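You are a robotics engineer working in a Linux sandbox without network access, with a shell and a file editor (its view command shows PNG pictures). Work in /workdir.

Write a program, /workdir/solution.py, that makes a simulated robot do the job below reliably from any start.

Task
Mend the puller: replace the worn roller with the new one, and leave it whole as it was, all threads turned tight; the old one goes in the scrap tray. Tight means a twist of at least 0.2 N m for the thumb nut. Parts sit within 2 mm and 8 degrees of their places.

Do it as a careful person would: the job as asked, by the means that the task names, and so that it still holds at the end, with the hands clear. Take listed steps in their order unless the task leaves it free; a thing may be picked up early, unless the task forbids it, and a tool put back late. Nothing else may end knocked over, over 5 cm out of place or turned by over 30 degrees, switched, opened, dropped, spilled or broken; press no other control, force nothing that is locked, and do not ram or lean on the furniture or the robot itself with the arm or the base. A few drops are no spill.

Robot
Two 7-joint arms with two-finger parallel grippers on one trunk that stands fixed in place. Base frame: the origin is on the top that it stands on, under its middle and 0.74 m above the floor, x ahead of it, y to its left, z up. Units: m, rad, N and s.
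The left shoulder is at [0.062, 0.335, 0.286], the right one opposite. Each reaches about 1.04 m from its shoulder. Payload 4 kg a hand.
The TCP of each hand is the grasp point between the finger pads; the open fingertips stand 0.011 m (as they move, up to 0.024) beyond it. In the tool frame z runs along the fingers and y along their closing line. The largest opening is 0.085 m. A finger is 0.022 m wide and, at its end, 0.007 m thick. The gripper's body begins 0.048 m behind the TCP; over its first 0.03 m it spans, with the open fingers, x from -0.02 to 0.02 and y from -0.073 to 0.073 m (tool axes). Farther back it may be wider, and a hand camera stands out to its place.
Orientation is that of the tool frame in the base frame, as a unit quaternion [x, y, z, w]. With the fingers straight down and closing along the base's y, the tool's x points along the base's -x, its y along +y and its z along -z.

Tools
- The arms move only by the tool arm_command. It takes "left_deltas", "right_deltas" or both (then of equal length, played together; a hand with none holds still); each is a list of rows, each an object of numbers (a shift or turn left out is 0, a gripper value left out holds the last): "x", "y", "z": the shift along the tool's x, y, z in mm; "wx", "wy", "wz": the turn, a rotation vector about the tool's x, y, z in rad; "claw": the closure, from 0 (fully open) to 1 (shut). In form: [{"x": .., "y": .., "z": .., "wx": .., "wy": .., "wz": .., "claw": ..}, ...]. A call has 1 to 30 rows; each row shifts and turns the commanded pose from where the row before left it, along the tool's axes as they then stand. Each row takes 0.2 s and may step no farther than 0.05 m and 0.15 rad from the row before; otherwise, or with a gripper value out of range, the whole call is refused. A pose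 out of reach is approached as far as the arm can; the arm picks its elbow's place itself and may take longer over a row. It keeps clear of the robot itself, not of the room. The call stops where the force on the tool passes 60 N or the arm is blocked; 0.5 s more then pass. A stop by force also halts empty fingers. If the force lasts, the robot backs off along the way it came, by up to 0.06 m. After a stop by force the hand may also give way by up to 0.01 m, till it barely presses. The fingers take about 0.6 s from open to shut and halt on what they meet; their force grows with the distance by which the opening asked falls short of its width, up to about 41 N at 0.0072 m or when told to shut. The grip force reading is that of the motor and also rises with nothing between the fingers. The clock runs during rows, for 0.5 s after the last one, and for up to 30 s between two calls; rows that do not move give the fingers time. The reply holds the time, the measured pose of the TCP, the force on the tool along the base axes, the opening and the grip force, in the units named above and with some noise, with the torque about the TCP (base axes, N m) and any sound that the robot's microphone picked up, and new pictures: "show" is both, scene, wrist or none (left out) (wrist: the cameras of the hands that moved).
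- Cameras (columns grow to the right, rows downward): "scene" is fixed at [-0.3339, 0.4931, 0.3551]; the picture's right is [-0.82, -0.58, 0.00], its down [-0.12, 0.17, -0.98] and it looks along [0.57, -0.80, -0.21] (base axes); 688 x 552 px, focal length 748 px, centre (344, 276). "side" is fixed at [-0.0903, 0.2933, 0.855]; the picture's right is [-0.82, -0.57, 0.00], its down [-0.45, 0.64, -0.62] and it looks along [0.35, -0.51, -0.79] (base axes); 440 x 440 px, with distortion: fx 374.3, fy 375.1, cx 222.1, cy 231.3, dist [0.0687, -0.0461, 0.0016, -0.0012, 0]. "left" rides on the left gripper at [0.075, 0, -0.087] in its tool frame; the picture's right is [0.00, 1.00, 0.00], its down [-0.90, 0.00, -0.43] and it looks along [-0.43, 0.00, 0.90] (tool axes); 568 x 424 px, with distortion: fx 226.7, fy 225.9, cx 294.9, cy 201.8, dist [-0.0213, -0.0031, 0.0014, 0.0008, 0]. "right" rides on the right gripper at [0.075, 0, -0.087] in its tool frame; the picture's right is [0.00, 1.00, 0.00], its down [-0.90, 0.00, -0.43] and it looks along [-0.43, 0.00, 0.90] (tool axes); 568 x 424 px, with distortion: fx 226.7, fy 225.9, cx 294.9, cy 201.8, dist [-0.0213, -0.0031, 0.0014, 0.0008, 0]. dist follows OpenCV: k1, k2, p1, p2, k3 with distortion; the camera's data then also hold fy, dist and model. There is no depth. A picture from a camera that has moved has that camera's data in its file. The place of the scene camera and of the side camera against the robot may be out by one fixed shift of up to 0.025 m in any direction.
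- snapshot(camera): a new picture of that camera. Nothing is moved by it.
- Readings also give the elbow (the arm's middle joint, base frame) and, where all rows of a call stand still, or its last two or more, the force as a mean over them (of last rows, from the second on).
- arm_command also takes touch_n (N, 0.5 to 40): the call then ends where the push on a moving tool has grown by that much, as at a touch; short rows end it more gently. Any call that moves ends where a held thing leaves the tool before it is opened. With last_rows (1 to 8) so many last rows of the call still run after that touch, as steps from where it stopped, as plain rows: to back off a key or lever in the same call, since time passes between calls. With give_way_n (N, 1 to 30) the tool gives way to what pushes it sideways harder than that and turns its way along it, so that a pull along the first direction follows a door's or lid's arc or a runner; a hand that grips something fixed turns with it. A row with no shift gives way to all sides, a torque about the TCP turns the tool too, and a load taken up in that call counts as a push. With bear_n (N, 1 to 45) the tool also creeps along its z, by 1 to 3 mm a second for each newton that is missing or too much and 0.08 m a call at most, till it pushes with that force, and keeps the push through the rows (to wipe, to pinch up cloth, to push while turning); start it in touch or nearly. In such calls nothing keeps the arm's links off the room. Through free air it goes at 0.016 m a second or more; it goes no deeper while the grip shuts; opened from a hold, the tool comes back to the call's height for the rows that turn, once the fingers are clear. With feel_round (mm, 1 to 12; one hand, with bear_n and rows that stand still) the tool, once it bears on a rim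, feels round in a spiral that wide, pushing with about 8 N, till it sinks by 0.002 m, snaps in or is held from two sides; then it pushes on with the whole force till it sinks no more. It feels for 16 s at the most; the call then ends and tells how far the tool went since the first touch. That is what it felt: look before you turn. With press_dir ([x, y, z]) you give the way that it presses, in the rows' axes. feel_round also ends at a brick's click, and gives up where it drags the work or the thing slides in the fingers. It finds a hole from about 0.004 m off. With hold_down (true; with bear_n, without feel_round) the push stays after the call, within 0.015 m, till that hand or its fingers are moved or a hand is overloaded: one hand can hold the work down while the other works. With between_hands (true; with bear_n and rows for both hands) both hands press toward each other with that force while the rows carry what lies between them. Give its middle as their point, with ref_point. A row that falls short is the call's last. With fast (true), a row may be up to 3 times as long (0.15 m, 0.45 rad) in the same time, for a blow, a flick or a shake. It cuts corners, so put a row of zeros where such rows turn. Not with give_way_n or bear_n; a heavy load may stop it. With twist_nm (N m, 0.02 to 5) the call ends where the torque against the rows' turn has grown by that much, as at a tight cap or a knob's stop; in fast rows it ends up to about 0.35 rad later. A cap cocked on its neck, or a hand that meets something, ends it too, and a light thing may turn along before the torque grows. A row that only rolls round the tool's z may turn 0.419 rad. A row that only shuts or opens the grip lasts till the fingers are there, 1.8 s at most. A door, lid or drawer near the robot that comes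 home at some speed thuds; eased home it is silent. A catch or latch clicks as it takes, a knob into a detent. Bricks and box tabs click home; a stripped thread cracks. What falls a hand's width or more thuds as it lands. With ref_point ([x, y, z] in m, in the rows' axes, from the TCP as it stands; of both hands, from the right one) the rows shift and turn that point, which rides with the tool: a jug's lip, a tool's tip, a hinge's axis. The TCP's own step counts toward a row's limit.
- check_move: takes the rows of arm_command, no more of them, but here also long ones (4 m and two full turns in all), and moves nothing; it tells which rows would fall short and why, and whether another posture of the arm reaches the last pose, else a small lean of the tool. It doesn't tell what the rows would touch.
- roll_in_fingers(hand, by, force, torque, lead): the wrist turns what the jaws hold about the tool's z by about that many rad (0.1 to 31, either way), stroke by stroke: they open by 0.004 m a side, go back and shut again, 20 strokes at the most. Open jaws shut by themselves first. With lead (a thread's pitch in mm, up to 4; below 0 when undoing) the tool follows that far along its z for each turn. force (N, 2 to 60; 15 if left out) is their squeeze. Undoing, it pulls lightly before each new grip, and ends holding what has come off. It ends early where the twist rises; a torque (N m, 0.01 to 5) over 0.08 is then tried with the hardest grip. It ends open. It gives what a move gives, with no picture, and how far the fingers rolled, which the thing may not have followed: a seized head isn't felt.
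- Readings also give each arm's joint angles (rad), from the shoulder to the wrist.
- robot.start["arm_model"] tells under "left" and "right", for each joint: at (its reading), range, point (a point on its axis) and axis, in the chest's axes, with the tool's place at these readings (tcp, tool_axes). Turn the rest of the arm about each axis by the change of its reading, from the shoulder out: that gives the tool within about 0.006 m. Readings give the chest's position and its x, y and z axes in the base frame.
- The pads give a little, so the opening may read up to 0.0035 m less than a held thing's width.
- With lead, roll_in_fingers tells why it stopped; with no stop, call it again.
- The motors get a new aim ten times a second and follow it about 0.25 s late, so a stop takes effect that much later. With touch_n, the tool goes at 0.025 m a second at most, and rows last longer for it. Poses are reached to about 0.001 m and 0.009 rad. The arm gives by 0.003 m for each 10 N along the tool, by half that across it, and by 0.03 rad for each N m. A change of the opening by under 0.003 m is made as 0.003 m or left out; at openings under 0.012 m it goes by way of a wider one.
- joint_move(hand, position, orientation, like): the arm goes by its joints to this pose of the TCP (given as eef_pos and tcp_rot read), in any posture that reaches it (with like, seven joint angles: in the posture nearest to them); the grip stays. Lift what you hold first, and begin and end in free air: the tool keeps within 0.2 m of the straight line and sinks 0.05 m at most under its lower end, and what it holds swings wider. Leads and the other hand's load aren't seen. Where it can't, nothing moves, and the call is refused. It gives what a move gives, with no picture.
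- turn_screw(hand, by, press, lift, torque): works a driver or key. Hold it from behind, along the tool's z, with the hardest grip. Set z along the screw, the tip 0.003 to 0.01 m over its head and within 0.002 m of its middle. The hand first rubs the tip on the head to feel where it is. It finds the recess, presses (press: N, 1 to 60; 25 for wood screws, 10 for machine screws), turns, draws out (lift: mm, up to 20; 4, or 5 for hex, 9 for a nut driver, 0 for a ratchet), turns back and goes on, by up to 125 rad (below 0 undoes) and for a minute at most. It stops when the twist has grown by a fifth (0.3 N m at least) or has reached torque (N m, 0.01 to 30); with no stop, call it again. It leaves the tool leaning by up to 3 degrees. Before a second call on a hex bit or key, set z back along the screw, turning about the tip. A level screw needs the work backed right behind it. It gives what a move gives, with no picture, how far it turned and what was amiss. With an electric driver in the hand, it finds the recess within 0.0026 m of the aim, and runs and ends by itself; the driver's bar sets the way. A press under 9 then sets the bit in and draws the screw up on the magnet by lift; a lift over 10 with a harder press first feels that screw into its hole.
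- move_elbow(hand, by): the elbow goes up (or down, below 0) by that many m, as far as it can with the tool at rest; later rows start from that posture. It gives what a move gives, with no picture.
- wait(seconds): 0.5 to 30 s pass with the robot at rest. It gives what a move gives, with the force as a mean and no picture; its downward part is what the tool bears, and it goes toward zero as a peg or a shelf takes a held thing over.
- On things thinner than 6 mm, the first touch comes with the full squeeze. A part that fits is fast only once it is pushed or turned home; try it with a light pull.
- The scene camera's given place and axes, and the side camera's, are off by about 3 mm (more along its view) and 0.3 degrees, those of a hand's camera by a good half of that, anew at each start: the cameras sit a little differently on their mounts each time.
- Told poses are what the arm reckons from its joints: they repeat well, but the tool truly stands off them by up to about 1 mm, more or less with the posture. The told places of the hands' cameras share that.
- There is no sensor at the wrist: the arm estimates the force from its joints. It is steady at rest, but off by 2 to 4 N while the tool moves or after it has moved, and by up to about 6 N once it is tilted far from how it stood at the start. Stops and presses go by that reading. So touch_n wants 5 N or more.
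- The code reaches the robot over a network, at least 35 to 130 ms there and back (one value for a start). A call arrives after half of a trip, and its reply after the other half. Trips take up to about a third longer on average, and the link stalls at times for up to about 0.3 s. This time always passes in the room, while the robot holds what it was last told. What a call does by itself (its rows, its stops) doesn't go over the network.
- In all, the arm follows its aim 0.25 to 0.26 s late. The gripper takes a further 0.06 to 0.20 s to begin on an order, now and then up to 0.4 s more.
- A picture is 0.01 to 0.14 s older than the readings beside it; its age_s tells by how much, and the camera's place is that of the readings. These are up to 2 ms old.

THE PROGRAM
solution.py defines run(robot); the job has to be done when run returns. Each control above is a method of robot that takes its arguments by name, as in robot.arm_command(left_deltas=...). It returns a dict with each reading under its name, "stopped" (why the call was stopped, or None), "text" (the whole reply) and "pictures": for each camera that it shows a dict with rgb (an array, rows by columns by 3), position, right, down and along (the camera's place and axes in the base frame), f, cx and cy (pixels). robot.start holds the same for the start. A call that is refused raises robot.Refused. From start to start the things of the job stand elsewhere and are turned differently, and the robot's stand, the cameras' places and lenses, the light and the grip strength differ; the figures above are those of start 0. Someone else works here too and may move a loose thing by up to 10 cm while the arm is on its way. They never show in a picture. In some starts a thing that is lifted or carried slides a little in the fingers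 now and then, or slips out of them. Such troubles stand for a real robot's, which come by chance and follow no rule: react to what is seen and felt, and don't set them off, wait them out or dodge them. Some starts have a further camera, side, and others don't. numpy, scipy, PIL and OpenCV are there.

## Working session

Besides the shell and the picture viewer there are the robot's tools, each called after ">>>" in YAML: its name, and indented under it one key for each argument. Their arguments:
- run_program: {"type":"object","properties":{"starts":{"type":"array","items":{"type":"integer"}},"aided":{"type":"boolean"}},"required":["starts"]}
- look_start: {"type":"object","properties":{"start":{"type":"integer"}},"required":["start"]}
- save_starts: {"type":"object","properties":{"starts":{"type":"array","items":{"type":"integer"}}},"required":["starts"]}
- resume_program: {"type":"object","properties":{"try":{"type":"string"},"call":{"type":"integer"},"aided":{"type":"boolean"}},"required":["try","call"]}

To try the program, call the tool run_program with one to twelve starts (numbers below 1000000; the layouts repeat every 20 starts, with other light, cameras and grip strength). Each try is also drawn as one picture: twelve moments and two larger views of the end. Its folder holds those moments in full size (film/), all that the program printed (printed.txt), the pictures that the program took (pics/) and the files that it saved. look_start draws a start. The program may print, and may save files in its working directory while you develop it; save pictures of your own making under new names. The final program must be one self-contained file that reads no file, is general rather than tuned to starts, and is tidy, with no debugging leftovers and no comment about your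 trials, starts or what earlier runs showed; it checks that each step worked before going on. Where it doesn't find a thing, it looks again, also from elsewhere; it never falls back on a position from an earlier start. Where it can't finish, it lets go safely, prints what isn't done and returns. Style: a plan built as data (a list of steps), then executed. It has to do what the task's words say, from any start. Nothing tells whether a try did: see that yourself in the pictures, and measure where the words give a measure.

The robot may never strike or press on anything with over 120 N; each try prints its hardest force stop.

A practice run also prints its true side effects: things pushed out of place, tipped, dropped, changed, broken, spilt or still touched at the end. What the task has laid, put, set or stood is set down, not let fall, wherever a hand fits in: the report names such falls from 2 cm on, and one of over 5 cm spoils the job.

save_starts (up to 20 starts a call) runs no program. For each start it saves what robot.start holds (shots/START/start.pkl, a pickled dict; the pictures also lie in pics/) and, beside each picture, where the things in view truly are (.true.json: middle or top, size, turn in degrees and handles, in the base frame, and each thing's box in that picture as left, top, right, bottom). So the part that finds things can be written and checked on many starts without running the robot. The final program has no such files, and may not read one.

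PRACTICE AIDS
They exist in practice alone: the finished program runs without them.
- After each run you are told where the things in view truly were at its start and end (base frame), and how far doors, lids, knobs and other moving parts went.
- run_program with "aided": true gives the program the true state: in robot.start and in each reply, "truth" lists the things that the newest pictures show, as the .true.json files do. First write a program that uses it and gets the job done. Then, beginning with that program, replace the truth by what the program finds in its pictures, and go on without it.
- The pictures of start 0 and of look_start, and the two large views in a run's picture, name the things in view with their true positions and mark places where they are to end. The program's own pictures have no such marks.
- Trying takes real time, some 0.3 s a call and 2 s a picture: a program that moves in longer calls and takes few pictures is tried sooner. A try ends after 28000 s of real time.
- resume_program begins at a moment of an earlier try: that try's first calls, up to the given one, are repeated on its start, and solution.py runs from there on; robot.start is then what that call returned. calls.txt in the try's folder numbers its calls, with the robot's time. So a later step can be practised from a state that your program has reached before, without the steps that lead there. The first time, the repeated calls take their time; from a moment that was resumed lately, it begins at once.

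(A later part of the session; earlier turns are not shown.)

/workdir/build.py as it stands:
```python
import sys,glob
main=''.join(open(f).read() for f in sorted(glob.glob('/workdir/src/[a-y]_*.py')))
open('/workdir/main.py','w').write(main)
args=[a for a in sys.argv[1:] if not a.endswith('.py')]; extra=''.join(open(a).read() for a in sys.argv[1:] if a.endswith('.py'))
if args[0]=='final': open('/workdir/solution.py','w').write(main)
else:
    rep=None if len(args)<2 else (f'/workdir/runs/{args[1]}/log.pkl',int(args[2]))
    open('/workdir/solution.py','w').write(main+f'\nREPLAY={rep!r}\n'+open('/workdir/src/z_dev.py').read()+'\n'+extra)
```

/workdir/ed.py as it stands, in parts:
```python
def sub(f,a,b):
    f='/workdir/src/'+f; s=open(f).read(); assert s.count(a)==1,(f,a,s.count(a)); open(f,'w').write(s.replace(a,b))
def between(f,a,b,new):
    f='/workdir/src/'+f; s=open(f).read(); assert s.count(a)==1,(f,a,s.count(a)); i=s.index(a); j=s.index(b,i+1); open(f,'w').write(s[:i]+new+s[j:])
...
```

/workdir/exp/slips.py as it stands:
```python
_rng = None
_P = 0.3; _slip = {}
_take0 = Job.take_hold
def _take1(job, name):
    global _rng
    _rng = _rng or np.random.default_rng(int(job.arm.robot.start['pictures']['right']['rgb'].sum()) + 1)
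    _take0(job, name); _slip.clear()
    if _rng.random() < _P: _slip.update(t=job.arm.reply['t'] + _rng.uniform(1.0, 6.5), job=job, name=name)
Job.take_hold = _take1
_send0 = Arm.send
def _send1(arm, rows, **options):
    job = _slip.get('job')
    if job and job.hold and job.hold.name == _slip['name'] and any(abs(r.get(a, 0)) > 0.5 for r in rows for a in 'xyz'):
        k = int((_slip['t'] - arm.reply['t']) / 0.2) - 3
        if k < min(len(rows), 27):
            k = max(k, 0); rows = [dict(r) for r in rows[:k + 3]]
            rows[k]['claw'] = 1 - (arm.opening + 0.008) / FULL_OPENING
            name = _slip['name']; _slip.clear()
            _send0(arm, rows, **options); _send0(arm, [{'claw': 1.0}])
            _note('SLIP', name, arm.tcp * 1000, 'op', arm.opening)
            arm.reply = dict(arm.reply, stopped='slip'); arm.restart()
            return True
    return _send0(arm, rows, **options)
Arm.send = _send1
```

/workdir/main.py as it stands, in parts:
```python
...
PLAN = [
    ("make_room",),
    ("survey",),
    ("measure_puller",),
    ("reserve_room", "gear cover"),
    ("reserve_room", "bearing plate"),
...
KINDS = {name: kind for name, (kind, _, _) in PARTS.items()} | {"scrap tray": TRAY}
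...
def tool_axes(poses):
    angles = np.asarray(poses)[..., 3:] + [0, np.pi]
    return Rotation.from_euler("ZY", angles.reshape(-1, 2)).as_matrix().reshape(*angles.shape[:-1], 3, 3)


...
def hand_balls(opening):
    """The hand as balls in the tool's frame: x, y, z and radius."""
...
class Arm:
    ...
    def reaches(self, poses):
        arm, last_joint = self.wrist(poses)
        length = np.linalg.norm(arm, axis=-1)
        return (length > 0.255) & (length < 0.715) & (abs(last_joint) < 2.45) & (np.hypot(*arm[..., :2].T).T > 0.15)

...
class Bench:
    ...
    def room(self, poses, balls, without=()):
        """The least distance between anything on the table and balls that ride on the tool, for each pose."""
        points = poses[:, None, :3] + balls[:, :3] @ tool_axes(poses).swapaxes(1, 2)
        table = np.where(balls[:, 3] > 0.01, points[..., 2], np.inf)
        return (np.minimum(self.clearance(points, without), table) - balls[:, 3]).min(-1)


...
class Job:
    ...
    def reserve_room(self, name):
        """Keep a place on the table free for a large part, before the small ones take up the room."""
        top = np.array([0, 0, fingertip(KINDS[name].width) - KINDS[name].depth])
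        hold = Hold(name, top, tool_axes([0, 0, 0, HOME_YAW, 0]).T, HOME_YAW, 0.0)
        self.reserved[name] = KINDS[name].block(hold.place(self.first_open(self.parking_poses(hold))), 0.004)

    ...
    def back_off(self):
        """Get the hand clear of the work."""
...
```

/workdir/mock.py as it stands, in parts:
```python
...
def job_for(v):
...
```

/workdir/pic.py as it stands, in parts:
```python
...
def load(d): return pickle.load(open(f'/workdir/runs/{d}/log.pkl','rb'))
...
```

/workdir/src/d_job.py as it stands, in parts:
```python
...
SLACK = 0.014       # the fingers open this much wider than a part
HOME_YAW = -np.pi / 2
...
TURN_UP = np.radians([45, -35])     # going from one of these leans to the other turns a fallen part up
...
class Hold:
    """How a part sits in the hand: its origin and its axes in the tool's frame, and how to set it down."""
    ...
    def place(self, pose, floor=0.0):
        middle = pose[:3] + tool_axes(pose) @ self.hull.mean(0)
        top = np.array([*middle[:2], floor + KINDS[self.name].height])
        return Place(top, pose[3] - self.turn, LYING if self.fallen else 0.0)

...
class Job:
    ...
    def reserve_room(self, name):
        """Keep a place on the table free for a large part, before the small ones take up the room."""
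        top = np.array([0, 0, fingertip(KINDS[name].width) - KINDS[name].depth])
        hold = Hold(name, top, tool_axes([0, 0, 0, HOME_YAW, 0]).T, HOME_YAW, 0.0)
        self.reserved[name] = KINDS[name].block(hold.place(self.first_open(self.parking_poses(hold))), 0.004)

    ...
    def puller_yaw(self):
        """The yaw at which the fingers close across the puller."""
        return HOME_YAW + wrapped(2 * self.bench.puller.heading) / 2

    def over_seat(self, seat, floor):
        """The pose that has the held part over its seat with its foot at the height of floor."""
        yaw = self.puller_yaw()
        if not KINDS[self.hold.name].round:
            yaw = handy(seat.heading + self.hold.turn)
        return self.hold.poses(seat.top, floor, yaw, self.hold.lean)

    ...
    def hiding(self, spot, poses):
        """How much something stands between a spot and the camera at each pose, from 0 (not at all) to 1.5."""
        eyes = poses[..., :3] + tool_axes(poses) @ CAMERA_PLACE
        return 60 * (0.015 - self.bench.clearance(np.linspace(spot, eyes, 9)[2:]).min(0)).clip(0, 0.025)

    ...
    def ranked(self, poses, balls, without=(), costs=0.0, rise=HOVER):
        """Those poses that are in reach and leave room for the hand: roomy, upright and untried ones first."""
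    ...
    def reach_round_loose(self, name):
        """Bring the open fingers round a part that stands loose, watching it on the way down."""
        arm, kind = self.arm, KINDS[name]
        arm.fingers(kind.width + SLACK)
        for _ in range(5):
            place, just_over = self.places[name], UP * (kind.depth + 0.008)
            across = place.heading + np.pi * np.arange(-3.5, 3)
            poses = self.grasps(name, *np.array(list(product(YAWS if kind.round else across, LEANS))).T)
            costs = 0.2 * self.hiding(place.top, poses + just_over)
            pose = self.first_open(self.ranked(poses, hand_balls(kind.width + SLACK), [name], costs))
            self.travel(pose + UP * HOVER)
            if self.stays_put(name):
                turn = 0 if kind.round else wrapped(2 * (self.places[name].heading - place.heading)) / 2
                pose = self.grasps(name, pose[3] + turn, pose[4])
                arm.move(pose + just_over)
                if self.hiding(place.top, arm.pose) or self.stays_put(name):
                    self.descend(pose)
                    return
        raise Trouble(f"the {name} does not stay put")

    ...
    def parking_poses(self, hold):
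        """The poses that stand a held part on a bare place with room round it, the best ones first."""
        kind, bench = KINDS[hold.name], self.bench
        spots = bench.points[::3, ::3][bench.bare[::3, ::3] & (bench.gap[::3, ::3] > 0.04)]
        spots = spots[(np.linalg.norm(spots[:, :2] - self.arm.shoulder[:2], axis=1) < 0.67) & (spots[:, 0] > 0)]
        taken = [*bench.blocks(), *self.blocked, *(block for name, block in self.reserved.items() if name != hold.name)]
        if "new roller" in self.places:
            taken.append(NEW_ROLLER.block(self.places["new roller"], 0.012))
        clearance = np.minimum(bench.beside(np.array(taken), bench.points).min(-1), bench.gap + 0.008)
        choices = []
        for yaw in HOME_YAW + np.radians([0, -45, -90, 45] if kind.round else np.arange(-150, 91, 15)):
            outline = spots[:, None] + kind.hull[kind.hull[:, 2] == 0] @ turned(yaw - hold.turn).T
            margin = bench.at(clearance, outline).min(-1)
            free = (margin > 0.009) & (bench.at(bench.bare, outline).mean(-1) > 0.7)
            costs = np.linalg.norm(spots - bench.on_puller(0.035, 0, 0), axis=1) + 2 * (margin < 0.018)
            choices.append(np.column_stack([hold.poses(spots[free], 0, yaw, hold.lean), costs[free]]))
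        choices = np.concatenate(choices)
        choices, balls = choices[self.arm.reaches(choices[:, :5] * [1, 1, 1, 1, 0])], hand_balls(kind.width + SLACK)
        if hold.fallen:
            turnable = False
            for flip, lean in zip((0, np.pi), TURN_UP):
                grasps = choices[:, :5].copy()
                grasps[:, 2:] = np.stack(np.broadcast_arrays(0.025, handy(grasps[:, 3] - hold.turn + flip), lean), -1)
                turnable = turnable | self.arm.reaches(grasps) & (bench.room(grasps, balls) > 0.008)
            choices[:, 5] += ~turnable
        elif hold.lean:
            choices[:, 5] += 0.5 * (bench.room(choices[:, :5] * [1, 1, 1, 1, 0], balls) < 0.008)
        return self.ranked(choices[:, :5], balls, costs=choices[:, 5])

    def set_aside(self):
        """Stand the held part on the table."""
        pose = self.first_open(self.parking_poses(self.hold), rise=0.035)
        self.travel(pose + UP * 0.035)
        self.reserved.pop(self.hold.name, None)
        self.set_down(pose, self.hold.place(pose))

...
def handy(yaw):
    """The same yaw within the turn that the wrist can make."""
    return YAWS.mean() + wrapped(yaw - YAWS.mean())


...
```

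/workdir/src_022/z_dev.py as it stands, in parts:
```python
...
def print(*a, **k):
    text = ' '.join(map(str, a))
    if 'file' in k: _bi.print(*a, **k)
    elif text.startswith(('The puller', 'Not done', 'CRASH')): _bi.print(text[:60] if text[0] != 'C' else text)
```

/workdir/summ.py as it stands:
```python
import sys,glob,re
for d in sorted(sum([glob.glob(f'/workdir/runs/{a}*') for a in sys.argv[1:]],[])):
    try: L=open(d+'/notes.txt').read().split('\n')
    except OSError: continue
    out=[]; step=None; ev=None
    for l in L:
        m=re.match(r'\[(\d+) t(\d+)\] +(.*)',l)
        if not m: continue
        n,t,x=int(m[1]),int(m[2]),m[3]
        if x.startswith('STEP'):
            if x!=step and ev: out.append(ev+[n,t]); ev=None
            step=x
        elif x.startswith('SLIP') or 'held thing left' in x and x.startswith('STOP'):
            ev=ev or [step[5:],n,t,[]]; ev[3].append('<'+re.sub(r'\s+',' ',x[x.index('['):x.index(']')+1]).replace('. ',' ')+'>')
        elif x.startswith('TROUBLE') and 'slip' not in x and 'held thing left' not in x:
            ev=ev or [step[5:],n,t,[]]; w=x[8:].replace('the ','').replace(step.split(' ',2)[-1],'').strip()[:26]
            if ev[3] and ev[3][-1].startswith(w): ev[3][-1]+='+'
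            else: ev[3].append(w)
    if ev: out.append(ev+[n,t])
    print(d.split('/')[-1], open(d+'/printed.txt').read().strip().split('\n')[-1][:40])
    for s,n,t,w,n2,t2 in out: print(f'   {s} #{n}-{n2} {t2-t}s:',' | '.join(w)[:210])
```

```bash
cd /workdir && python3 - <<'E'
from ed import *
between(D,'''        choices = np.concatenate(choices)
        choices, balls =''','''    def set_aside(self):''','''        choices, balls = np.concatenate(choices), hand_balls(kind.width + SLACK)
        poses, costs = np.hsplit(choices[self.arm.reaches(choices[:, :5] * [1, 1, 1, 1, 0])], [5])
        handy_later = [self.arm.reaches(grasps) & (bench.room(grasps, balls) > 0.005)
                       for grasps in self.next_grasps(hold, poses)]
        return self.ranked(poses, balls, costs=costs[:, 0] + ~np.any(handy_later, axis=0))

    def next_grasps(self, hold, poses):
        """The grasps that are wanted next, once poses have set a part down: to turn it up, or to put it on."""
        x, y, z, yaws, _ = poses.T
        if hold.fallen:
            ways = [(0.025, yaws - hold.turn + flip, lean) for flip, lean in zip((0, np.pi), TURN_UP)]
        else:
            ways = [(z, yaws + np.pi * self.wrong_way(hold.name, hold.turn), 0)]
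        return [np.stack(np.broadcast_arrays(x, y, z, handy(yaws), lean), -1) for z, yaws, lean in ways]

''')
sub(D,'''    def over_seat(self, seat, floor):''','''    def wrong_way(self, name, turn):
        """Whether the wrist would have to turn right round to put on a plate that it holds at that turn."""
        return (np.cos(self.bench.puller.heading + turn - self.puller_yaw()) < 0) & (not KINDS[name].round)

    def over_seat(self, seat, floor):''')
sub(D,'''            costs = 0.2 * self.hiding(place.top, poses + just_over)
''','''            costs = 0.2 * self.hiding(place.top, poses + just_over)
            costs += 3 * self.wrong_way(name, poses[:, 3] - place.heading)
''')
sub(D,'''        hold = Hold(name, top, tool_axes([0, 0, 0, HOME_YAW, 0]).T, HOME_YAW, 0.0)
''','''        turn = self.puller_yaw() - self.bench.puller.heading
        hold = Hold(name, top, tool_axes([0, 0, 0, turn, 0]).T, turn, 0.0)
''')
E
grep -n "def set_aside" -B26 src/d_job.py | head -60; python3 build.py dev; python3 mock.py 0 11 15 16 2 9| cut -c1-200
```

```text
722-        taken = [*bench.blocks(), *self.blocked, *(block for name, block in self.reserved.items() if name != hold.name)]
723-        if "new roller" in self.places:
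724-            taken.append(NEW_ROLLER.block(self.places["new roller"], 0.012))
725-        clearance = np.minimum(bench.beside(np.array(taken), bench.points).min(-1), bench.gap + 0.008)
726-        choices = []
727-        for yaw in HOME_YAW + np.radians([0, -45, -90, 45] if kind.round else np.arange(-150, 91, 15)):
728-            outline = spots[:, None] + kind.hull[kind.hull[:, 2] == 0] @ turned(yaw - hold.turn).T
729-            margin = bench.at(clearance, outline).min(-1)
730-            free = (margin > 0.009) & (bench.at(bench.bare, outline).mean(-1) > 0.7)
731-            costs = np.linalg.norm(spots - bench.on_puller(0.035, 0, 0), axis=1) + 2 * (margin < 0.018)
732-            choices.append(np.column_stack([hold.poses(spots[free], 0, yaw, hold.lean), costs[free]]))
733-        choices, balls = np.concatenate(choices), hand_balls(kind.width + SLACK)
734-        poses, costs = np.hsplit(choices[self.arm.reaches(choices[:, :5] * [1, 1, 1, 1, 0])], [5])
735-        handy_later = [self.arm.reaches(grasps) & (bench.room(grasps, balls) > 0.005)
736-                       for grasps in self.next_grasps(hold, poses)]
737-        return self.ranked(poses, balls, costs=costs[:, 0] + ~np.any(handy_later, axis=0))
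738-
739-    def next_grasps(self, hold, poses):
740-        """The grasps that are wanted next, once poses have set a part down: to turn it up, or to put it on."""
741-        x, y, z, yaws, _ = poses.T
742-        if hold.fallen:
743-            ways = [(0.025, yaws - hold.turn + flip, lean) for flip, lean in zip((0, np.pi), TURN_UP)]
744-        else:
745-            ways = [(z, yaws + np.pi * self.wrong_way(hold.name, hold.turn), 0)]
746-        return [np.stack(np.broadcast_arrays(x, y, z, handy(yaws), lean), -1) for z, yaws, lean in ways]
747-
748:    def set_aside(self):
0 ok 6s choices [2719, 1941, 564, 470, 1089, 544, 525, 395, 303, 1290] roller [[-90.0, 0.0], [-45.0, 10.0], [-90.0, -30.0], [-135.0, -30.0], [-90.0, 0.0]] zmax 0.16
11 ok 7s choices [3726, 1764, 975, 888, 2767, 933, 869, 660, 506, 1221] roller [[-90.0, 0.0], [-30.0, 10.0], [-90.0, -20.0], [-90.0, -20.0], [-90.0, 0.0]] zmax 0.16
15 ok 6s choices [938, 446, 289, 225, 503, 237, 205, 106, 35, 27] roller [[-90.0, 0.0], [-90.0, -5.0], [-105.0, -5.0]] zmax 0.23
16 ok 5s choices [2004, 613, 323, 293, 1035, 294, 275, 198, 94, 488] roller [[-90.0, 0.0], [-90.0, 0.0], [-15.0, 0.0]] zmax 0.22
2 ok 9s choices [4394, 2409, 1454, 1352, 3721, 1411, 1333, 1149, 964, 1561] roller [[-90.0, 0.0], [-45.0, 0.0], [-90.0, 0.0]] zmax 0.16
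9 ok 12s choices [8967, 5069, 2791, 2677, 6825, 2891, 2811, 2477, 2168, 3401] roller [[-90.0, 0.0], [-45.0, 0.0], [-75.0, 0.0]] zmax 0.16
```

```bash
cd /workdir && cat > t_flip.py <<'E'
import pickle,sys,numpy as np,main as M,mock
B=pickle.load(open('benches.pkl','rb'))
print(M.tool_axes(np.zeros((0,5))).shape)
for k in map(int,sys.argv[1:]):
    r,job=mock.job_for(B[k]); fails=[]
    for action,*things in M.PLAN[3:]:
        if action in("screw_tight","check_work"): continue
        r.name=things[0] if things else None
        if action=='scrap':
            for n in('gear cover','bearing plate'): job.places[n].heading+=np.pi
        for n in range(12):
            try: getattr(job,action)(*things); job.tried,job.failed=[],[]; break
            except M.Trouble as e: fails.append((things[0],str(e)[:20])); job.back_off()
        else: print(k,'FAIL',action,things); break
    print(k,fails)
r,job=mock.job_for(B[0]); job.bench.bare[:]=False
try: job.reserve_room('gear cover')
except M.Trouble as e: print('ok',e)
E
python3 t_flip.py 0 11 15 16 9 2
```

```text
(0, 3, 3)
0 [('bearing plate', 'there is no free way'), ('gear cover', 'there is no free way')]
11 [('bearing plate', 'there is no free way'), ('gear cover', 'there is no free way')]
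15 [('bearing plate', 'there is no free way'), ('bearing plate', 'there is no free way'), ('bearing plate', 'there is no free way'), ('bearing plate', 'there is no free way'), ('bearing plate', 'the bearing plate ca'), ('bearing plate', 'there is no free way'), ('bearing plate', 'the bearing plate ca'), ('bearing plate', 'the bearing plate ca'), ('bearing plate', 'the bearing plate ca'), ('bearing plate', 'there is no free way'), ('gear cover', 'there is no free way')]
16 [('bearing plate', 'there is no free way'), ('gear cover', 'there is no free way')]
9 [('gear cover', 'there is no free way')]
2 [('bearing plate', 'there is no free way'), ('gear cover', 'there is no free way')]
ok there is no room for the hand
```

```bash
cd /workdir && sed -i 's/^_P = 0.3/_P = 0.2/' exp/slips.py && python3 build.py dev exp/slips.py && cp -r src src_024
```

```text
(no output)
```

>>> run_program:
  starts: [240,241,243,244,246,248,251,252,254,255,256,258]
  aided: true

```text
start 240: the program ran to its end; ended at 1150 s after 655 calls; force stops 0; side effects: none; picture: runs/024_start240/film.png
truly, at the start (base frame, m): roller middle [0.101, -0.23, 0.015], turned -30.0 degrees; knurled wheel middle [0.14, 0.008, 0.029], turned -90.0 degrees; bearing plate middle [0.14, 0.025, 0.049], turned -90.0 degrees; large gear middle [0.14, 0.04, 0.058], turned -90.0 degrees; gear cover middle [0.14, 0.025, 0.071], turned -90.0 degrees; spacer middle [0.14, 0.085, 0.06], turned -90.0 degrees; thumb nut middle [0.14, 0.085, 0.082], turned -90.0 degrees; thumb nut middle [0.14, -0.035, 0.082], turned -90.0 degrees; worn roller middle [0.14, 0.04, 0.029], turned -90.0 degrees; scrap top [0.27, -0.29, 0.004], turned -90.0 degrees; elastic puller leaflet middle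 [0.429, -0.115, 0.133], turned -90.0 degrees; scrap tray middle [0.27, -0.29, 0.014], turned -90.0 degrees
truly, at the end (base frame, m): roller middle [0.14, 0.04, 0.029], turned -14.0 degrees; knurled wheel middle [0.14, 0.008, 0.029], turned -90.0 degrees; bearing plate middle [0.14, 0.025, 0.049], turned -90.0 degrees; large gear middle [0.14, 0.04, 0.058], turned -91.0 degrees; gear cover middle [0.14, 0.025, 0.071], turned -90.0 degrees; spacer middle [0.14, 0.085, 0.06], turned -90.0 degrees; thumb nut middle [0.14, 0.085, 0.082], turned 49.0 degrees; thumb nut middle [0.14, -0.035, 0.082], turned -8.0 degrees; worn roller middle [0.264, -0.286, 0.019], turned -46.0 degrees; scrap top [0.269, -0.29, 0.004], turned -90.0 degrees; elastic puller leaflet middle [0.429, -0.115, 0.133], turned -90.0 degrees; tension unit leaflet middle [0.429, 0.485, 0.133], turned -90.0 degrees; scrap tray middle [0.269, -0.29, 0.014], turned -90.0 degrees
The puller is mended and the worn roller is in the scrap tra

start 241: the program ran to its end; ended at 1382 s after 869 calls; force stops 0; side effects: none; picture: runs/024_start241/film.png
truly, at the start (base frame, m): roller middle [0.381, 0.095, 0.015], turned -44.0 degrees; knurled wheel middle [0.24, 0.008, 0.029], turned -90.0 degrees; bearing plate middle [0.24, 0.025, 0.049], turned -90.0 degrees; large gear middle [0.24, 0.04, 0.058], turned -90.0 degrees; small gear middle [0.24, 0.008, 0.058], turned -90.0 degrees; gear cover middle [0.24, 0.025, 0.071], turned -90.0 degrees; spacer middle [0.24, 0.085, 0.06], turned -90.0 degrees; thumb nut middle [0.24, 0.085, 0.082], turned -90.0 degrees; thumb nut middle [0.24, -0.035, 0.082], turned -90.0 degrees; worn roller middle [0.24, 0.04, 0.029], turned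 -90.0 degrees; scrap top [0.37, -0.29, 0.004], turned -90.0 degrees; elastic puller leaflet middle [0.533, -0.126, 0.133], turned -89.0 degrees; scrap tray middle [0.37, -0.29, 0.014], turned -90.0 degrees; tension unit leaflet middle [0.529, 0.485, 0.133], turned -90.0 degrees
truly, at the end (base frame, m): roller middle [0.24, 0.04, 0.029], turned -89.0 degrees; knurled wheel middle [0.24, 0.008, 0.029], turned -90.0 degrees; bearing plate middle [0.24, 0.025, 0.049], turned -90.0 degrees; large gear middle [0.24, 0.04, 0.058], turned 133.0 degrees; small gear middle [0.24, 0.008, 0.058], turned -88.0 degrees; gear cover middle [0.24, 0.025, 0.071], turned -90.0 degrees; spacer middle [0.24, 0.085, 0.06], turned -90.0 degrees; thumb nut middle [0.24, 0.085, 0.082], turned 17.0 degrees; thumb nut middle [0.24, -0.035, 0.082], turned 78.0 degrees; worn roller middle [0.371, -0.291, 0.019], turned -34.0 degrees; scrap top [0.37, -0.29, 0.004], turned -90.0 degrees; tension unit leaflet middle [0.529, 0.485, 0.133], turned -90.0 degrees; elastic puller leaflet middle [0.533, -0.126, 0.133], turned -89.0 degrees; scrap tray middle [0.37, -0.29, 0.014], turned -90.0 degrees
The puller is mended and the worn roller is in the scrap tra

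start 243: the program ran to its end; ended at 1887 s after 1046 calls; force stops 0; side effects: none; picture: runs/024_start243/film.png
truly, at the start (base frame, m): roller middle [0.355, -0.019, 0.015], turned -37.0 degrees; knurled wheel middle [0.24, 0.058, 0.029], turned -90.0 degrees; bearing plate middle [0.24, 0.075, 0.049], turned -90.0 degrees; large gear middle [0.24, 0.09, 0.058], turned -90.0 degrees; small gear middle [0.24, 0.058, 0.058], turned -90.0 degrees; gear cover middle [0.24, 0.075, 0.071], turned -90.0 degrees; spacer middle [0.24, 0.135, 0.06], turned -90.0 degrees; thumb nut middle [0.24, 0.135, 0.082], turned -90.0 degrees; thumb nut middle [0.24, 0.015, 0.082], turned -90.0 degrees; worn roller middle [0.24, 0.09, 0.029], turned -90.0 degrees; scrap top [0.308, -0.171, 0.004], turned -177.0 degrees; elastic puller leaflet middle [0.517, -0.108, 0.133], turned -95.0 degrees; scrap tray middle [0.308, -0.171, 0.014], turned -177.0 degrees; tension unit leaflet middle [0.529, 0.535, 0.133], turned -90.0 degrees
truly, at the end (base frame, m): roller middle [0.24, 0.09, 0.029], turned 100.0 degrees; knurled wheel middle [0.24, 0.058, 0.029], turned -90.0 degrees; bearing plate middle [0.24, 0.075, 0.049], turned -90.0 degrees; large gear middle [0.24, 0.09, 0.058], turned -90.0 degrees; small gear middle [0.24, 0.058, 0.058], turned -90.0 degrees; gear cover middle [0.24, 0.075, 0.071], turned -91.0 degrees; spacer middle [0.24, 0.135, 0.06], turned -91.0 degrees; thumb nut middle [0.24, 0.135, 0.082], turned 29.0 degrees; thumb nut middle [0.24, 0.015, 0.082], turned 20.0 degrees; worn roller middle [0.306, -0.171, 0.019], turned -91.0 degrees; scrap top [0.305, -0.171, 0.004], turned -178.0 degrees; scrap tray middle [0.305, -0.171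, 0.014], turned -178.0 degrees; tension unit leaflet middle [0.529, 0.535, 0.133], turned -90.0 degrees; elastic puller leaflet middle [0.517, -0.108, 0.133], turned -95.0 degrees
The puller is mended and the worn roller is in the scrap tra

start 244: the program ran to its end; ended at 1399 s after 862 calls; force stops 0; side effects: none; picture: runs/024_start244/film.png
truly, at the start (base frame, m): roller middle [0.205, -0.077, 0.015], turned 161.0 degrees; knurled wheel middle [0.24, 0.058, 0.029], turned -90.0 degrees; bearing plate middle [0.24, 0.075, 0.049], turned -90.0 degrees; large gear middle [0.24, 0.09, 0.058], turned -90.0 degrees; gear cover middle [0.24, 0.075, 0.071], turned -90.0 degrees; spacer middle [0.24, 0.015, 0.06], turned -90.0 degrees; thumb nut middle [0.24, 0.135, 0.082], turned -90.0 degrees; thumb nut middle [0.24, 0.015, 0.082], turned -90.0 degrees; worn roller middle [0.24, 0.09, 0.029], turned -90.0 degrees; scrap top [0.337, -0.182, 0.004], turned -87.0 degrees; elastic puller leaflet middle [0.518, -0.076, 0.133], turned -86.0 degrees; scrap tray middle [0.337, -0.182, 0.014], turned -87.0 degrees; tension unit leaflet middle [0.529, 0.535, 0.133], turned -90.0 degrees
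truly, at the end (base frame, m): roller middle [0.24, 0.09, 0.029], turned 162.0 degrees; knurled wheel middle [0.24, 0.058, 0.029], turned -90.0 degrees; bearing plate middle [0.24, 0.075, 0.049], turned -90.0 degrees; large gear middle [0.24, 0.09, 0.058], turned -113.0 degrees; gear cover middle [0.24, 0.075, 0.071], turned -90.0 degrees; spacer middle [0.24, 0.015, 0.06], turned -90.0 degrees; thumb nut middle [0.24, 0.135, 0.082], turned 96.0 degrees; thumb nut middle [0.24, 0.015, 0.082], turned 33.0 degrees; worn roller middle [0.337, -0.181, 0.019], turned -74.0 degrees; scrap top [0.337, -0.182, 0.004], turned -87.0 degrees; tension unit leaflet middle [0.529, 0.535, 0.133], turned -90.0 degrees; elastic puller leaflet middle [0.518, -0.076, 0.133], turned -86.0 degrees; scrap tray middle [0.337, -0.182, 0.014], turned -87.0 degrees
The puller is mended and the worn roller is in the scrap tra

start 246: the program ran to its end; ended at 876 s after 495 calls; force stops 0; side effects: none; picture: runs/024_start246/film.png
truly, at the start (base frame, m): roller middle [0.279, -0.146, 0.015], turned -12.0 degrees; knurled wheel middle [0.24, 0.058, 0.029], turned -90.0 degrees; bearing plate middle [0.24, 0.075, 0.049], turned -90.0 degrees; large gear middle [0.24, 0.09, 0.058], turned -90.0 degrees; small gear middle [0.24, 0.058, 0.058], turned -90.0 degrees; gear cover middle [0.24, 0.075, 0.071], turned -90.0 degrees; spacer middle [0.24, 0.015, 0.06], turned -90.0 degrees; thumb nut middle [0.24, 0.135, 0.082], turned -90.0 degrees; thumb nut middle [0.24, 0.015, 0.082], turned -90.0 degrees; worn roller middle [0.24, 0.09, 0.029], turned -90.0 degrees; scrap top [0.156, -0.012, 0.004], turned -93.0 degrees; elastic puller leaflet middle [0.479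, 0.038, 0.133], turned -89.0 degrees; scrap tray middle [0.156, -0.012, 0.014], turned -93.0 degrees; tension unit leaflet middle [0.529, 0.535, 0.133], turned -90.0 degrees
truly, at the end (base frame, m): roller middle [0.24, 0.09, 0.029], turned -12.0 degrees; knurled wheel middle [0.24, 0.058, 0.029], turned -90.0 degrees; bearing plate middle [0.24, 0.075, 0.049], turned -90.0 degrees; large gear middle [0.24, 0.09, 0.058], turned -90.0 degrees; small gear middle [0.24, 0.058, 0.058], turned -90.0 degrees; gear cover middle [0.24, 0.075, 0.071], turned -90.0 degrees; spacer middle [0.24, 0.015, 0.06], turned -105.0 degrees; thumb nut middle [0.24, 0.135, 0.082], turned 32.0 degrees; thumb nut middle [0.24, 0.015, 0.082], turned 35.0 degrees; worn roller middle [0.157, -0.012, 0.019], turned -45.0 degrees; scrap top [0.156, -0.012, 0.004], turned -93.0 degrees; scrap tray middle [0.156, -0.012, 0.014], turned -93.0 degrees; elastic puller leaflet middle [0.479, 0.038, 0.133], turned -89.0 degrees; tension unit leaflet middle [0.529, 0.535, 0.133], turned -90.0 degrees
The puller is mended and the worn roller is in the scrap tra

start 248: the program ran to its end; ended at 1678 s after 1010 calls; force stops 0; side effects: none; picture: runs/024_start248/film.png
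truly, at the start (base frame, m): roller middle [0.408, 0.001, 0.015], turned 173.0 degrees; knurled wheel middle [0.29, 0.008, 0.029], turned -90.0 degrees; bearing plate middle [0.29, 0.025, 0.049], turned -90.0 degrees; large gear middle [0.29, 0.04, 0.058], turned -90.0 degrees; gear cover middle [0.29, 0.025, 0.071], turned -90.0 degrees; spacer middle [0.29, -0.035, 0.06], turned -90.0 degrees; thumb nut middle [0.29, 0.085, 0.082], turned -90.0 degrees; thumb nut middle [0.29, -0.035, 0.082], turned -90.0 degrees; worn roller middle [0.29, 0.04, 0.029], turned -90.0 degrees; scrap top [0.327, -0.177, 0.004], turned -148.0 degrees; elastic puller leaflet middle [0.569, -0.166, 0.133], turned -91.0 degrees; scrap tray middle [0.327, -0.177, 0.014], turned -148.0 degrees; tension unit leaflet middle [0.579, 0.485, 0.133], turned -90.0 degrees
truly, at the end (base frame, m): roller middle [0.29, 0.04, 0.029], turned 83.0 degrees; knurled wheel middle [0.29, 0.008, 0.029], turned -90.0 degrees; bearing plate middle [0.29, 0.025, 0.049], turned -90.0 degrees; large gear middle [0.29, 0.04, 0.058], turned -91.0 degrees; gear cover middle [0.29, 0.024, 0.071], turned -91.0 degrees; spacer middle [0.29, -0.035, 0.06], turned -60.0 degrees; thumb nut middle [0.29, 0.085, 0.082], turned -23.0 degrees; thumb nut middle [0.29, -0.035, 0.082], turned 78.0 degrees; worn roller middle [0.327, -0.177, 0.019], turned -90.0 degrees; scrap top [0.327, -0.177, 0.004], turned -148.0 degrees; scrap tray middle [0.327, -0.177, 0.014], turned -148.0 degrees; tension unit leaflet middle [0.579, 0.485, 0.133], turned -90.0 degrees; elastic puller leaflet middle [0.569, -0.166, 0.133], turned -91.0 degrees
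The puller is mended and the worn roller is in the scrap tra

start 251: the program ran to its end; ended at 1148 s after 672 calls; force stops 0; side effects: none; picture: runs/024_start251/film.png
truly, at the start (base frame, m): roller middle [0.144, -0.2, 0.015], turned 17.0 degrees; knurled wheel middle [0.14, 0.058, 0.029], turned -90.0 degrees; bearing plate middle [0.14, 0.075, 0.049], turned -90.0 degrees; large gear middle [0.14, 0.09, 0.058], turned -90.0 degrees; small gear middle [0.14, 0.058, 0.058], turned -90.0 degrees; gear cover middle [0.14, 0.075, 0.071], turned -90.0 degrees; spacer middle [0.14, 0.135, 0.06], turned -90.0 degrees; spacer middle [0.14, 0.015, 0.06], turned -90.0 degrees; thumb nut middle [0.14, 0.135, 0.082], turned -90.0 degrees; thumb nut middle [0.14, 0.015, 0.082], turned -90.0 degrees; worn roller middle [0.14, 0.09, 0.029], turned -90.0 degrees; scrap top [0.27, -0.24, 0.004], turned -90.0 degrees; elastic puller leaflet middle [0.432, -0.099, 0.133], turned -89.0 degrees; scrap tray middle [0.27, -0.24, 0.014], turned -90.0 degrees
truly, at the end (base frame, m): roller middle [0.14, 0.09, 0.029], turned 17.0 degrees; knurled wheel middle [0.14, 0.058, 0.029], turned -90.0 degrees; bearing plate middle [0.14, 0.075, 0.049], turned -90.0 degrees; large gear middle [0.14, 0.09, 0.058], turned -120.0 degrees; small gear middle [0.14, 0.058, 0.058], turned -90.0 degrees; gear cover middle [0.14, 0.075, 0.071], turned -90.0 degrees; spacer middle [0.14, 0.135, 0.06], turned -90.0 degrees; spacer middle [0.14, 0.015, 0.06], turned -136.0 degrees; thumb nut middle [0.14, 0.135, 0.082], turned 32.0 degrees; thumb nut middle [0.14, 0.015, 0.082], turned 34.0 degrees; worn roller middle [0.255, -0.25, 0.022], turned -165.0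 degrees; scrap top [0.27, -0.24, 0.004], turned -90.0 degrees; elastic puller leaflet middle [0.432, -0.099, 0.133], turned -89.0 degrees; tension unit leaflet middle [0.429, 0.535, 0.133], turned -90.0 degrees; scrap tray middle [0.27, -0.24, 0.014], turned -90.0 degrees
The puller is mended and the worn roller is in the scrap tra

start 252: the program ran to its end; ended at 1043 s after 622 calls; force stops 0; side effects: none; picture: runs/024_start252/film.png
truly, at the start (base frame, m): roller middle [0.159, 0.171, 0.015], turned 56.0 degrees; knurled wheel middle [0.24, 0.058, 0.029], turned -90.0 degrees; bearing plate middle [0.24, 0.075, 0.049], turned -90.0 degrees; large gear middle [0.24, 0.09, 0.058], turned -90.0 degrees; gear cover middle [0.24, 0.075, 0.071], turned -90.0 degrees; spacer middle [0.24, 0.135, 0.06], turned -90.0 degrees; thumb nut middle [0.24, 0.135, 0.082], turned -90.0 degrees; thumb nut middle [0.24, 0.015, 0.082], turned -90.0 degrees; worn roller middle [0.24, 0.09, 0.029], turned -90.0 degrees; scrap top [0.37, -0.24, 0.004], turned -90.0 degrees; elastic puller leaflet middle [0.532, -0.063, 0.133], turned -91.0 degrees; tension unit leaflet middle [0.529, 0.535, 0.133], turned -90.0 degrees; scrap tray middle [0.37, -0.24, 0.014], turned -90.0 degrees
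truly, at the end (base frame, m): roller middle [0.24, 0.09, 0.029], turned 51.0 degrees; knurled wheel middle [0.24, 0.058, 0.029], turned -90.0 degrees; bearing plate middle [0.24, 0.075, 0.049], turned -90.0 degrees; large gear middle [0.24, 0.09, 0.058], turned -75.0 degrees; gear cover middle [0.24, 0.075, 0.071], turned -91.0 degrees; spacer middle [0.24, 0.135, 0.06], turned -90.0 degrees; thumb nut middle [0.24, 0.135, 0.082], turned 30.0 degrees; thumb nut middle [0.24, 0.015, 0.082], turned 65.0 degrees; worn roller middle [0.368, -0.24, 0.019], turned -45.0 degrees; scrap top [0.37, -0.24, 0.004], turned -90.0 degrees; tension unit leaflet middle [0.529, 0.535, 0.133], turned -90.0 degrees; elastic puller leaflet middle [0.532, -0.063, 0.133], turned -91.0 degrees; scrap tray middle [0.37, -0.24, 0.014], turned -90.0 degrees
The puller is mended and the worn roller is in the scrap tra

start 254: the program ran to its end; ended at 2587 s after 1579 calls; force stops 0; side effects: none; picture: runs/024_start254/film.png
truly, at the start (base frame, m): roller middle [0.36, -0.062, 0.015], turned 176.0 degrees; knurled wheel middle [0.24, 0.008, 0.029], turned -90.0 degrees; bearing plate middle [0.24, 0.025, 0.049], turned -90.0 degrees; large gear middle [0.24, 0.04, 0.058], turned -90.0 degrees; gear cover middle [0.24, 0.025, 0.071], turned -90.0 degrees; spacer middle [0.24, -0.035, 0.06], turned -90.0 degrees; thumb nut middle [0.24, 0.085, 0.082], turned -90.0 degrees; thumb nut middle [0.24, -0.035, 0.082], turned -90.0 degrees; worn roller middle [0.24, 0.04, 0.029], turned -90.0 degrees; scrap top [0.278, -0.19, 0.004], turned 23.0 degrees; elastic puller leaflet middle [0.511, -0.126, 0.133], turned -89.0 degrees; scrap tray middle [0.278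, -0.19, 0.014], turned 23.0 degrees
truly, at the end (base frame, m): 
Not done: take_off large gear; put_on bearing plate; put_on

start 255: the program ran to its end; ended at 1156 s after 688 calls; force stops 0; side effects: none; picture: runs/024_start255/film.png
truly, at the start (base frame, m): roller middle [0.087, -0.096, 0.015], turned 153.0 degrees; knurled wheel middle [0.14, 0.058, 0.029], turned -90.0 degrees; bearing plate middle [0.14, 0.075, 0.049], turned -90.0 degrees; large gear middle [0.14, 0.09, 0.058], turned -90.0 degrees; small gear middle [0.14, 0.058, 0.058], turned -90.0 degrees; gear cover middle [0.14, 0.075, 0.071], turned -90.0 degrees; spacer middle [0.14, 0.015, 0.06], turned -90.0 degrees; thumb nut middle [0.14, 0.135, 0.082], turned -90.0 degrees; thumb nut middle [0.14, 0.015, 0.082], turned -90.0 degrees; worn roller middle [0.14, 0.09, 0.029], turned -90.0 degrees; scrap top [0.231, -0.178, 0.004], turned 76.0 degrees; elastic puller leaflet middle [0.402, -0.02, 0.133], turned -90.0 degrees; tension unit leaflet middle [0.429, 0.535, 0.133], turned -90.0 degrees; scrap tray middle [0.231, -0.178, 0.014], turned 76.0 degrees
truly, at the end (base frame, m): roller middle [0.14, 0.09, 0.029], turned 165.0 degrees; knurled wheel middle [0.14, 0.058, 0.029], turned -90.0 degrees; bearing plate middle [0.14, 0.076, 0.049], turned -90.0 degrees; large gear middle [0.14, 0.09, 0.058], turned -60.0 degrees; small gear middle [0.14, 0.058, 0.058], turned 44.0 degrees; gear cover middle [0.14, 0.075, 0.071], turned -90.0 degrees; spacer middle [0.14, 0.015, 0.06], turned -90.0 degrees; thumb nut middle [0.14, 0.135, 0.082], turned 32.0 degrees; thumb nut middle [0.14, 0.015, 0.082], turned 34.0 degrees; worn roller middle [0.232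, -0.179, 0.019], turned -97.0 degrees; scrap top [0.231, -0.178, 0.004], turned 76.0 degrees; elastic puller leaflet middle [0.402, -0.02, 0.133], turned -90.0 degrees; tension unit leaflet middle [0.429, 0.535, 0.133], turned -90.0 degrees; scrap tray middle [0.231, -0.178, 0.014], turned 76.0 degrees
The puller is mended and the worn roller is in the scrap tra

start 256: the program ran to its end; ended at 1538 s after 906 calls; force stops 0; side effects: none; picture: runs/024_start256/film.png
truly, at the start (base frame, m): roller middle [0.278, 0.037, 0.015], turned 111.0 degrees; knurled wheel middle [0.14, 0.058, 0.029], turned -90.0 degrees; bearing plate middle [0.14, 0.075, 0.049], turned -90.0 degrees; large gear middle [0.14, 0.09, 0.058], turned -90.0 degrees; small gear middle [0.14, 0.058, 0.058], turned -90.0 degrees; gear cover middle [0.14, 0.075, 0.071], turned -90.0 degrees; spacer middle [0.14, 0.135, 0.06], turned -90.0 degrees; thumb nut middle [0.14, 0.135, 0.082], turned -90.0 degrees; thumb nut middle [0.14, 0.015, 0.082], turned -90.0 degrees; elastic puller leaflet middle [0.429, -0.065, 0.133], turned -90.0 degrees; tension unit leaflet middle [0.429, 0.535, 0.133], turned -90.0 degrees; scrap tray middle [0.184, -0.106, 0.014], turned -16.0 degrees
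truly, at the end (base frame, m): roller middle [0.14, 0.09, 0.029], turned 5.0 degrees; knurled wheel middle [0.14, 0.058, 0.029], turned -90.0 degrees; bearing plate middle [0.14, 0.075, 0.049], turned -90.0 degrees; large gear middle [0.14, 0.09, 0.058], turned -90.0 degrees; small gear middle [0.14, 0.058, 0.058], turned -165.0 degrees; gear cover middle [0.14, 0.075, 0.071], turned -90.0 degrees; spacer middle [0.14, 0.135, 0.06], turned 118.0 degrees; thumb nut middle [0.14, 0.135, 0.082], turned 67.0 degrees; thumb nut middle [0.14, 0.015, 0.082], turned -75.0 degrees; worn roller middle [0.184, -0.106, 0.019], turned -91.0 degrees; scrap top [0.184, -0.106, 0.004], turned -16.0 degrees; elastic puller leaflet middle [0.429, -0.065, 0.133], turned -90.0 degrees; scrap tray middle [0.184, -0.106, 0.014], turned -16.0 degrees; tension unit leaflet middle [0.429, 0.535, 0.133], turned -90.0 degrees
The puller is mended and the worn roller is in the scrap tra

start 258: the program ran to its end; ended at 1533 s after 948 calls; force stops 0; side effects: none; picture: runs/024_start258/film.png
truly, at the start (base frame, m): roller middle [0.375, -0.082, 0.015], turned -75.0 degrees; knurled wheel middle [0.24, 0.058, 0.029], turned -90.0 degrees; bearing plate middle [0.24, 0.075, 0.049], turned -90.0 degrees; large gear middle [0.24, 0.09, 0.058], turned -90.0 degrees; small gear middle [0.24, 0.058, 0.058], turned -90.0 degrees; gear cover middle [0.24, 0.075, 0.071], turned -90.0 degrees; spacer middle [0.24, 0.135, 0.06], turned -90.0 degrees; thumb nut middle [0.24, 0.135, 0.082], turned -90.0 degrees; thumb nut middle [0.24, 0.015, 0.082], turned -90.0 degrees; worn roller middle [0.24, 0.09, 0.029], turned -90.0 degrees; scrap top [0.37, -0.24, 0.004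], turned -90.0 degrees; elastic puller leaflet middle [0.529, -0.065, 0.133], turned -90.0 degrees; scrap tray middle [0.37, -0.24, 0.014], turned -90.0 degrees
truly, at the end (base frame, m): roller middle [0.24, 0.09, 0.029], turned -143.0 degrees; knurled wheel middle [0.24, 0.058, 0.029], turned -90.0 degrees; bearing plate middle [0.24, 0.075, 0.049], turned -90.0 degrees; large gear middle [0.24, 0.09, 0.058], turned -103.0 degrees; small gear middle [0.24, 0.058, 0.058], turned 133.0 degrees; gear cover middle [0.24, 0.075, 0.071], turned -91.0 degrees; spacer middle [0.24, 0.135, 0.06], turned -90.0 degrees; thumb nut middle [0.24, 0.135, 0.082], turned 102.0 degrees; thumb nut middle [0.24, 0.015, 0.082], turned -90.0 degrees; worn roller middle [0.372, -0.24, 0.019], turned -37.0 degrees; scrap top [0.37, -0.24, 0.004], turned -90.0 degrees; tension unit leaflet middle [0.529, 0.535, 0.133], turned -90.0 degrees; elastic puller leaflet middle [0.529, -0.065, 0.133], turned -90.0 degrees; scrap tray middle [0.37, -0.24, 0.014], turned -90.0 degrees
The puller is mended and the worn roller is in the scrap tra
```

```bash
cd /workdir && python3 summ.py 024 | cut -c1-220; grep -c SLIP runs/024*/notes.txt | cut -d: -f2 | paste -sd+ | bc
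```

```text
024_start240 The puller is mended and the worn roller
   put_on small gear #332-384 58s: does not go down to its se | arm fell short | has slid in fingers
   put_on right thumb nut #469-544 111s: is not where it was+
024_start241 The puller is mended and the worn roller
   take_off right thumb nut #58-133 132s: <[215.6 -90.7 128 ]> | is not where it was
   scrap worn roller #261-288 40s: <[240.3 39.8 136.2]>
   put_on large gear #343-372 30s: is not where it was
   put_on small gear #384-440 67s: <[161.5 -91.1 131.2]> | is nowhere to be seen
   take_off large gear #450-533 94s: <[ 331.5 -100.5 125.2]> | something is in way of | does not stand where it wa | <[ 246.9 -121.8 59.9]>
   take_off bearing plate #544-571 29s: <[395.1 143 47.1]> | is not between fingers
024_start243 The puller is mended and the worn roller
   take_off right thumb nut #58-108 72s: <[214.9 -37 129 ]> | is not where it was
   take_off left thumb nut #145-161 36s: <[317.7 159.6 130.2]> | there is no room for hand
   take_off left thumb nut #270-537 510s: there is no room for hand+ | <[252.7 40.9 127 ]> | <[322.7 -91.3 50 ]> | is not between fingers | <[161.5 215.3 55.5]>
   scrap worn roller #550-586 41s: <[ 304.6 -171.4 137.3]>
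   put_on new roller #599-739 217s: <[239.5 90 119.2]> | there is no room for hand | <[133.6 160 65.7]>
   put_on gear cover #874-901 38s: <[239.3 74 118.9]>
024_start244 The puller is mended and the worn roller
   take_off left thumb nut #97-133 61s: <[313.8 -54.2 129.1]> | there is no room for hand+
   take_off bearing plate #212-285 84s: <[386.5 206.2 57.7]> | <[379.2 237.6 35.7]> | is not between fingers | <[389.5 231.4 44.8]>
   scrap worn roller #314-371 80s: <[239.7 89.3 135.7]> | <[287.2 -46.5 135.8]>
   put_on large gear #431-468 52s: <[239.6 89.3 104.3]> | <[240.1 89.7 101.3]>
   put_on left spacer #502-624 176s: <[287.3 102.9 123.4]> | <[239.4 135.6 119.3]>
   put_on gear cover #655-712 75s: <[240 76.1 127.4]> | there is no room for hand
024_start246 The puller is mended and the worn roller
024_start248 The puller is mended and the worn roller
   take_off right spacer #124-154 38s: <[377.1 133.9 61.9]>
   take_off small gear #178-253 101s: <[287.9 104.2 127.7]> | is nowhere to be seen
   take_off small gear #331-507 194s: <[179.7 135.3 60.2]> | is nowhere to be seen
   put_on small gear #622-656 43s: <[341.5 -4.2 110.9]>
   put_on left thumb nut #730-867 270s: <[232.6 133.6 122.4]>
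   screw_tight left thumb nut #916-941 33s: arm fell short
   screw_tight right thumb nut #972-997 31s: arm fell short
024_start251 The puller is mended and the worn roller
   take_off bearing plate #177-230 61s: <[ 53 142.7 124.9]> | <[176 74.4 128 ]>
   scrap worn roller #245-277 52s: <[183.4 -20.2 135 ]>
   put_on new roller #284-339 82s: is not where it was
   put_on large gear #383-412 32s: <[142.4 53.4 130.5]>
   put_on right spacer #468-488 27s: <[139.1 15.5 118.8]>
   check_work #650-670 37s: arm fell short
024_start252 The puller is mended and the worn roller
   put_on new roller #209-271 78s: is not where it was | <[115.4 147.4 51 ]> | something is in way of
   put_on bearing plate #290-317 42s: <[240.6 75.3 114.4]>
   put_on large gear #331-359 30s: has slid in fingers
   put_on right spacer #412-445 39s: <[323.7 188.5 124.1]>
   check_work #608-620 11s: arm fell short
024_start254 Not done: take_off large gear; put_on be
   take_off right thumb nut #60-89 41s: <[215.3 -91.2 47.1]> | is not between fingers
   take_off left thumb nut #124-190 82s: <[219.2 -60.4 129.8]> | is nowhere to be seen
   take_off left spacer #230-260 35s: <[232.8 -99.4 61.5]>
   take_off large gear #283-334 58s: <[133.5 106.9 59.9]> | <[114.4 96.5 59.8]>
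   take_off left thumb nut #361-398 66s: there is no room for hand
   scrap worn roller #414-449 40s: <[ 277.8 -190.4 68.9]>
   put_on bearing plate #490-548 91s: there is no free way for h | <[385.4 152.2 140.4]> | is not between fingers | there is no free way for h
   put_on large gear #561-626 87s: <[240.2 40.4 130.1]> | is nowhere to be seen
   take_off large gear #707-1578 1450s: is nowhere to be seen+++++++++++
024_start255 The puller is mended and the worn roller
   take_off large gear #189-249 77s: <[305.1 251.1 49.4]> | is not between fingers | <[332 250.9 129.1]>
   put_on bearing plate #331-403 80s: <[242.7 251.1 166.3]> | is not where it was
   put_on left spacer #463-483 26s: <[140.2 135.9 118.3]>
024_start256 The puller is mended and the worn roller
   take_off right thumb nut #60-308 439s: <[232.7 -36.5 51 ]> | is not between fingers | <[216.4 196.8 91.2]> | stopped in row 6 (right ha | is not between fingers
   take_off small gear #397-453 82s: <[115.3 -13 127.4]>
   take_off bearing plate #476-527 52s: <[ 42.9 133.6 124.7]> | <[ 17.1 151.6 128.4]>
   put_on new roller #564-598 46s: <[235.9 50.3 118.8]>
   put_on left thumb nut #743-773 48s: <[232.1 -37.2 123.5]>
024_start258 The puller is mended and the worn roller
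   take_off left thumb nut #97-127 50s: <[227.7 48.6 126.8]>
   take_off gear cover #134-154 28s: <[240.2 74.7 124.4]>
   take_off small gear #192-260 109s: <[152.4 152.6 60.8]> | something is in way of
   put_on bearing plate #357-392 40s: <[385.8 179 127.6]>
   put_on large gear #408-428 28s: <[240.7 90.9 100.4]>
   put_on small gear #464-666 272s: does not go on++ | <[368 207.1 38.5]> | is not between fingers | <[256.1 -73.6 61.2]>
   put_on right spacer #701-721 27s: <[240.2 15.5 117.6]>
   put_on gear cover #737-775 51s: <[240 75.5 114.9]> | <[240.5 75.3 125.9]>
   put_on right thumb nut #801-832 55s: is not where it was
   check_work #934-946 12s: arm fell shortbash: bc: command not found
```

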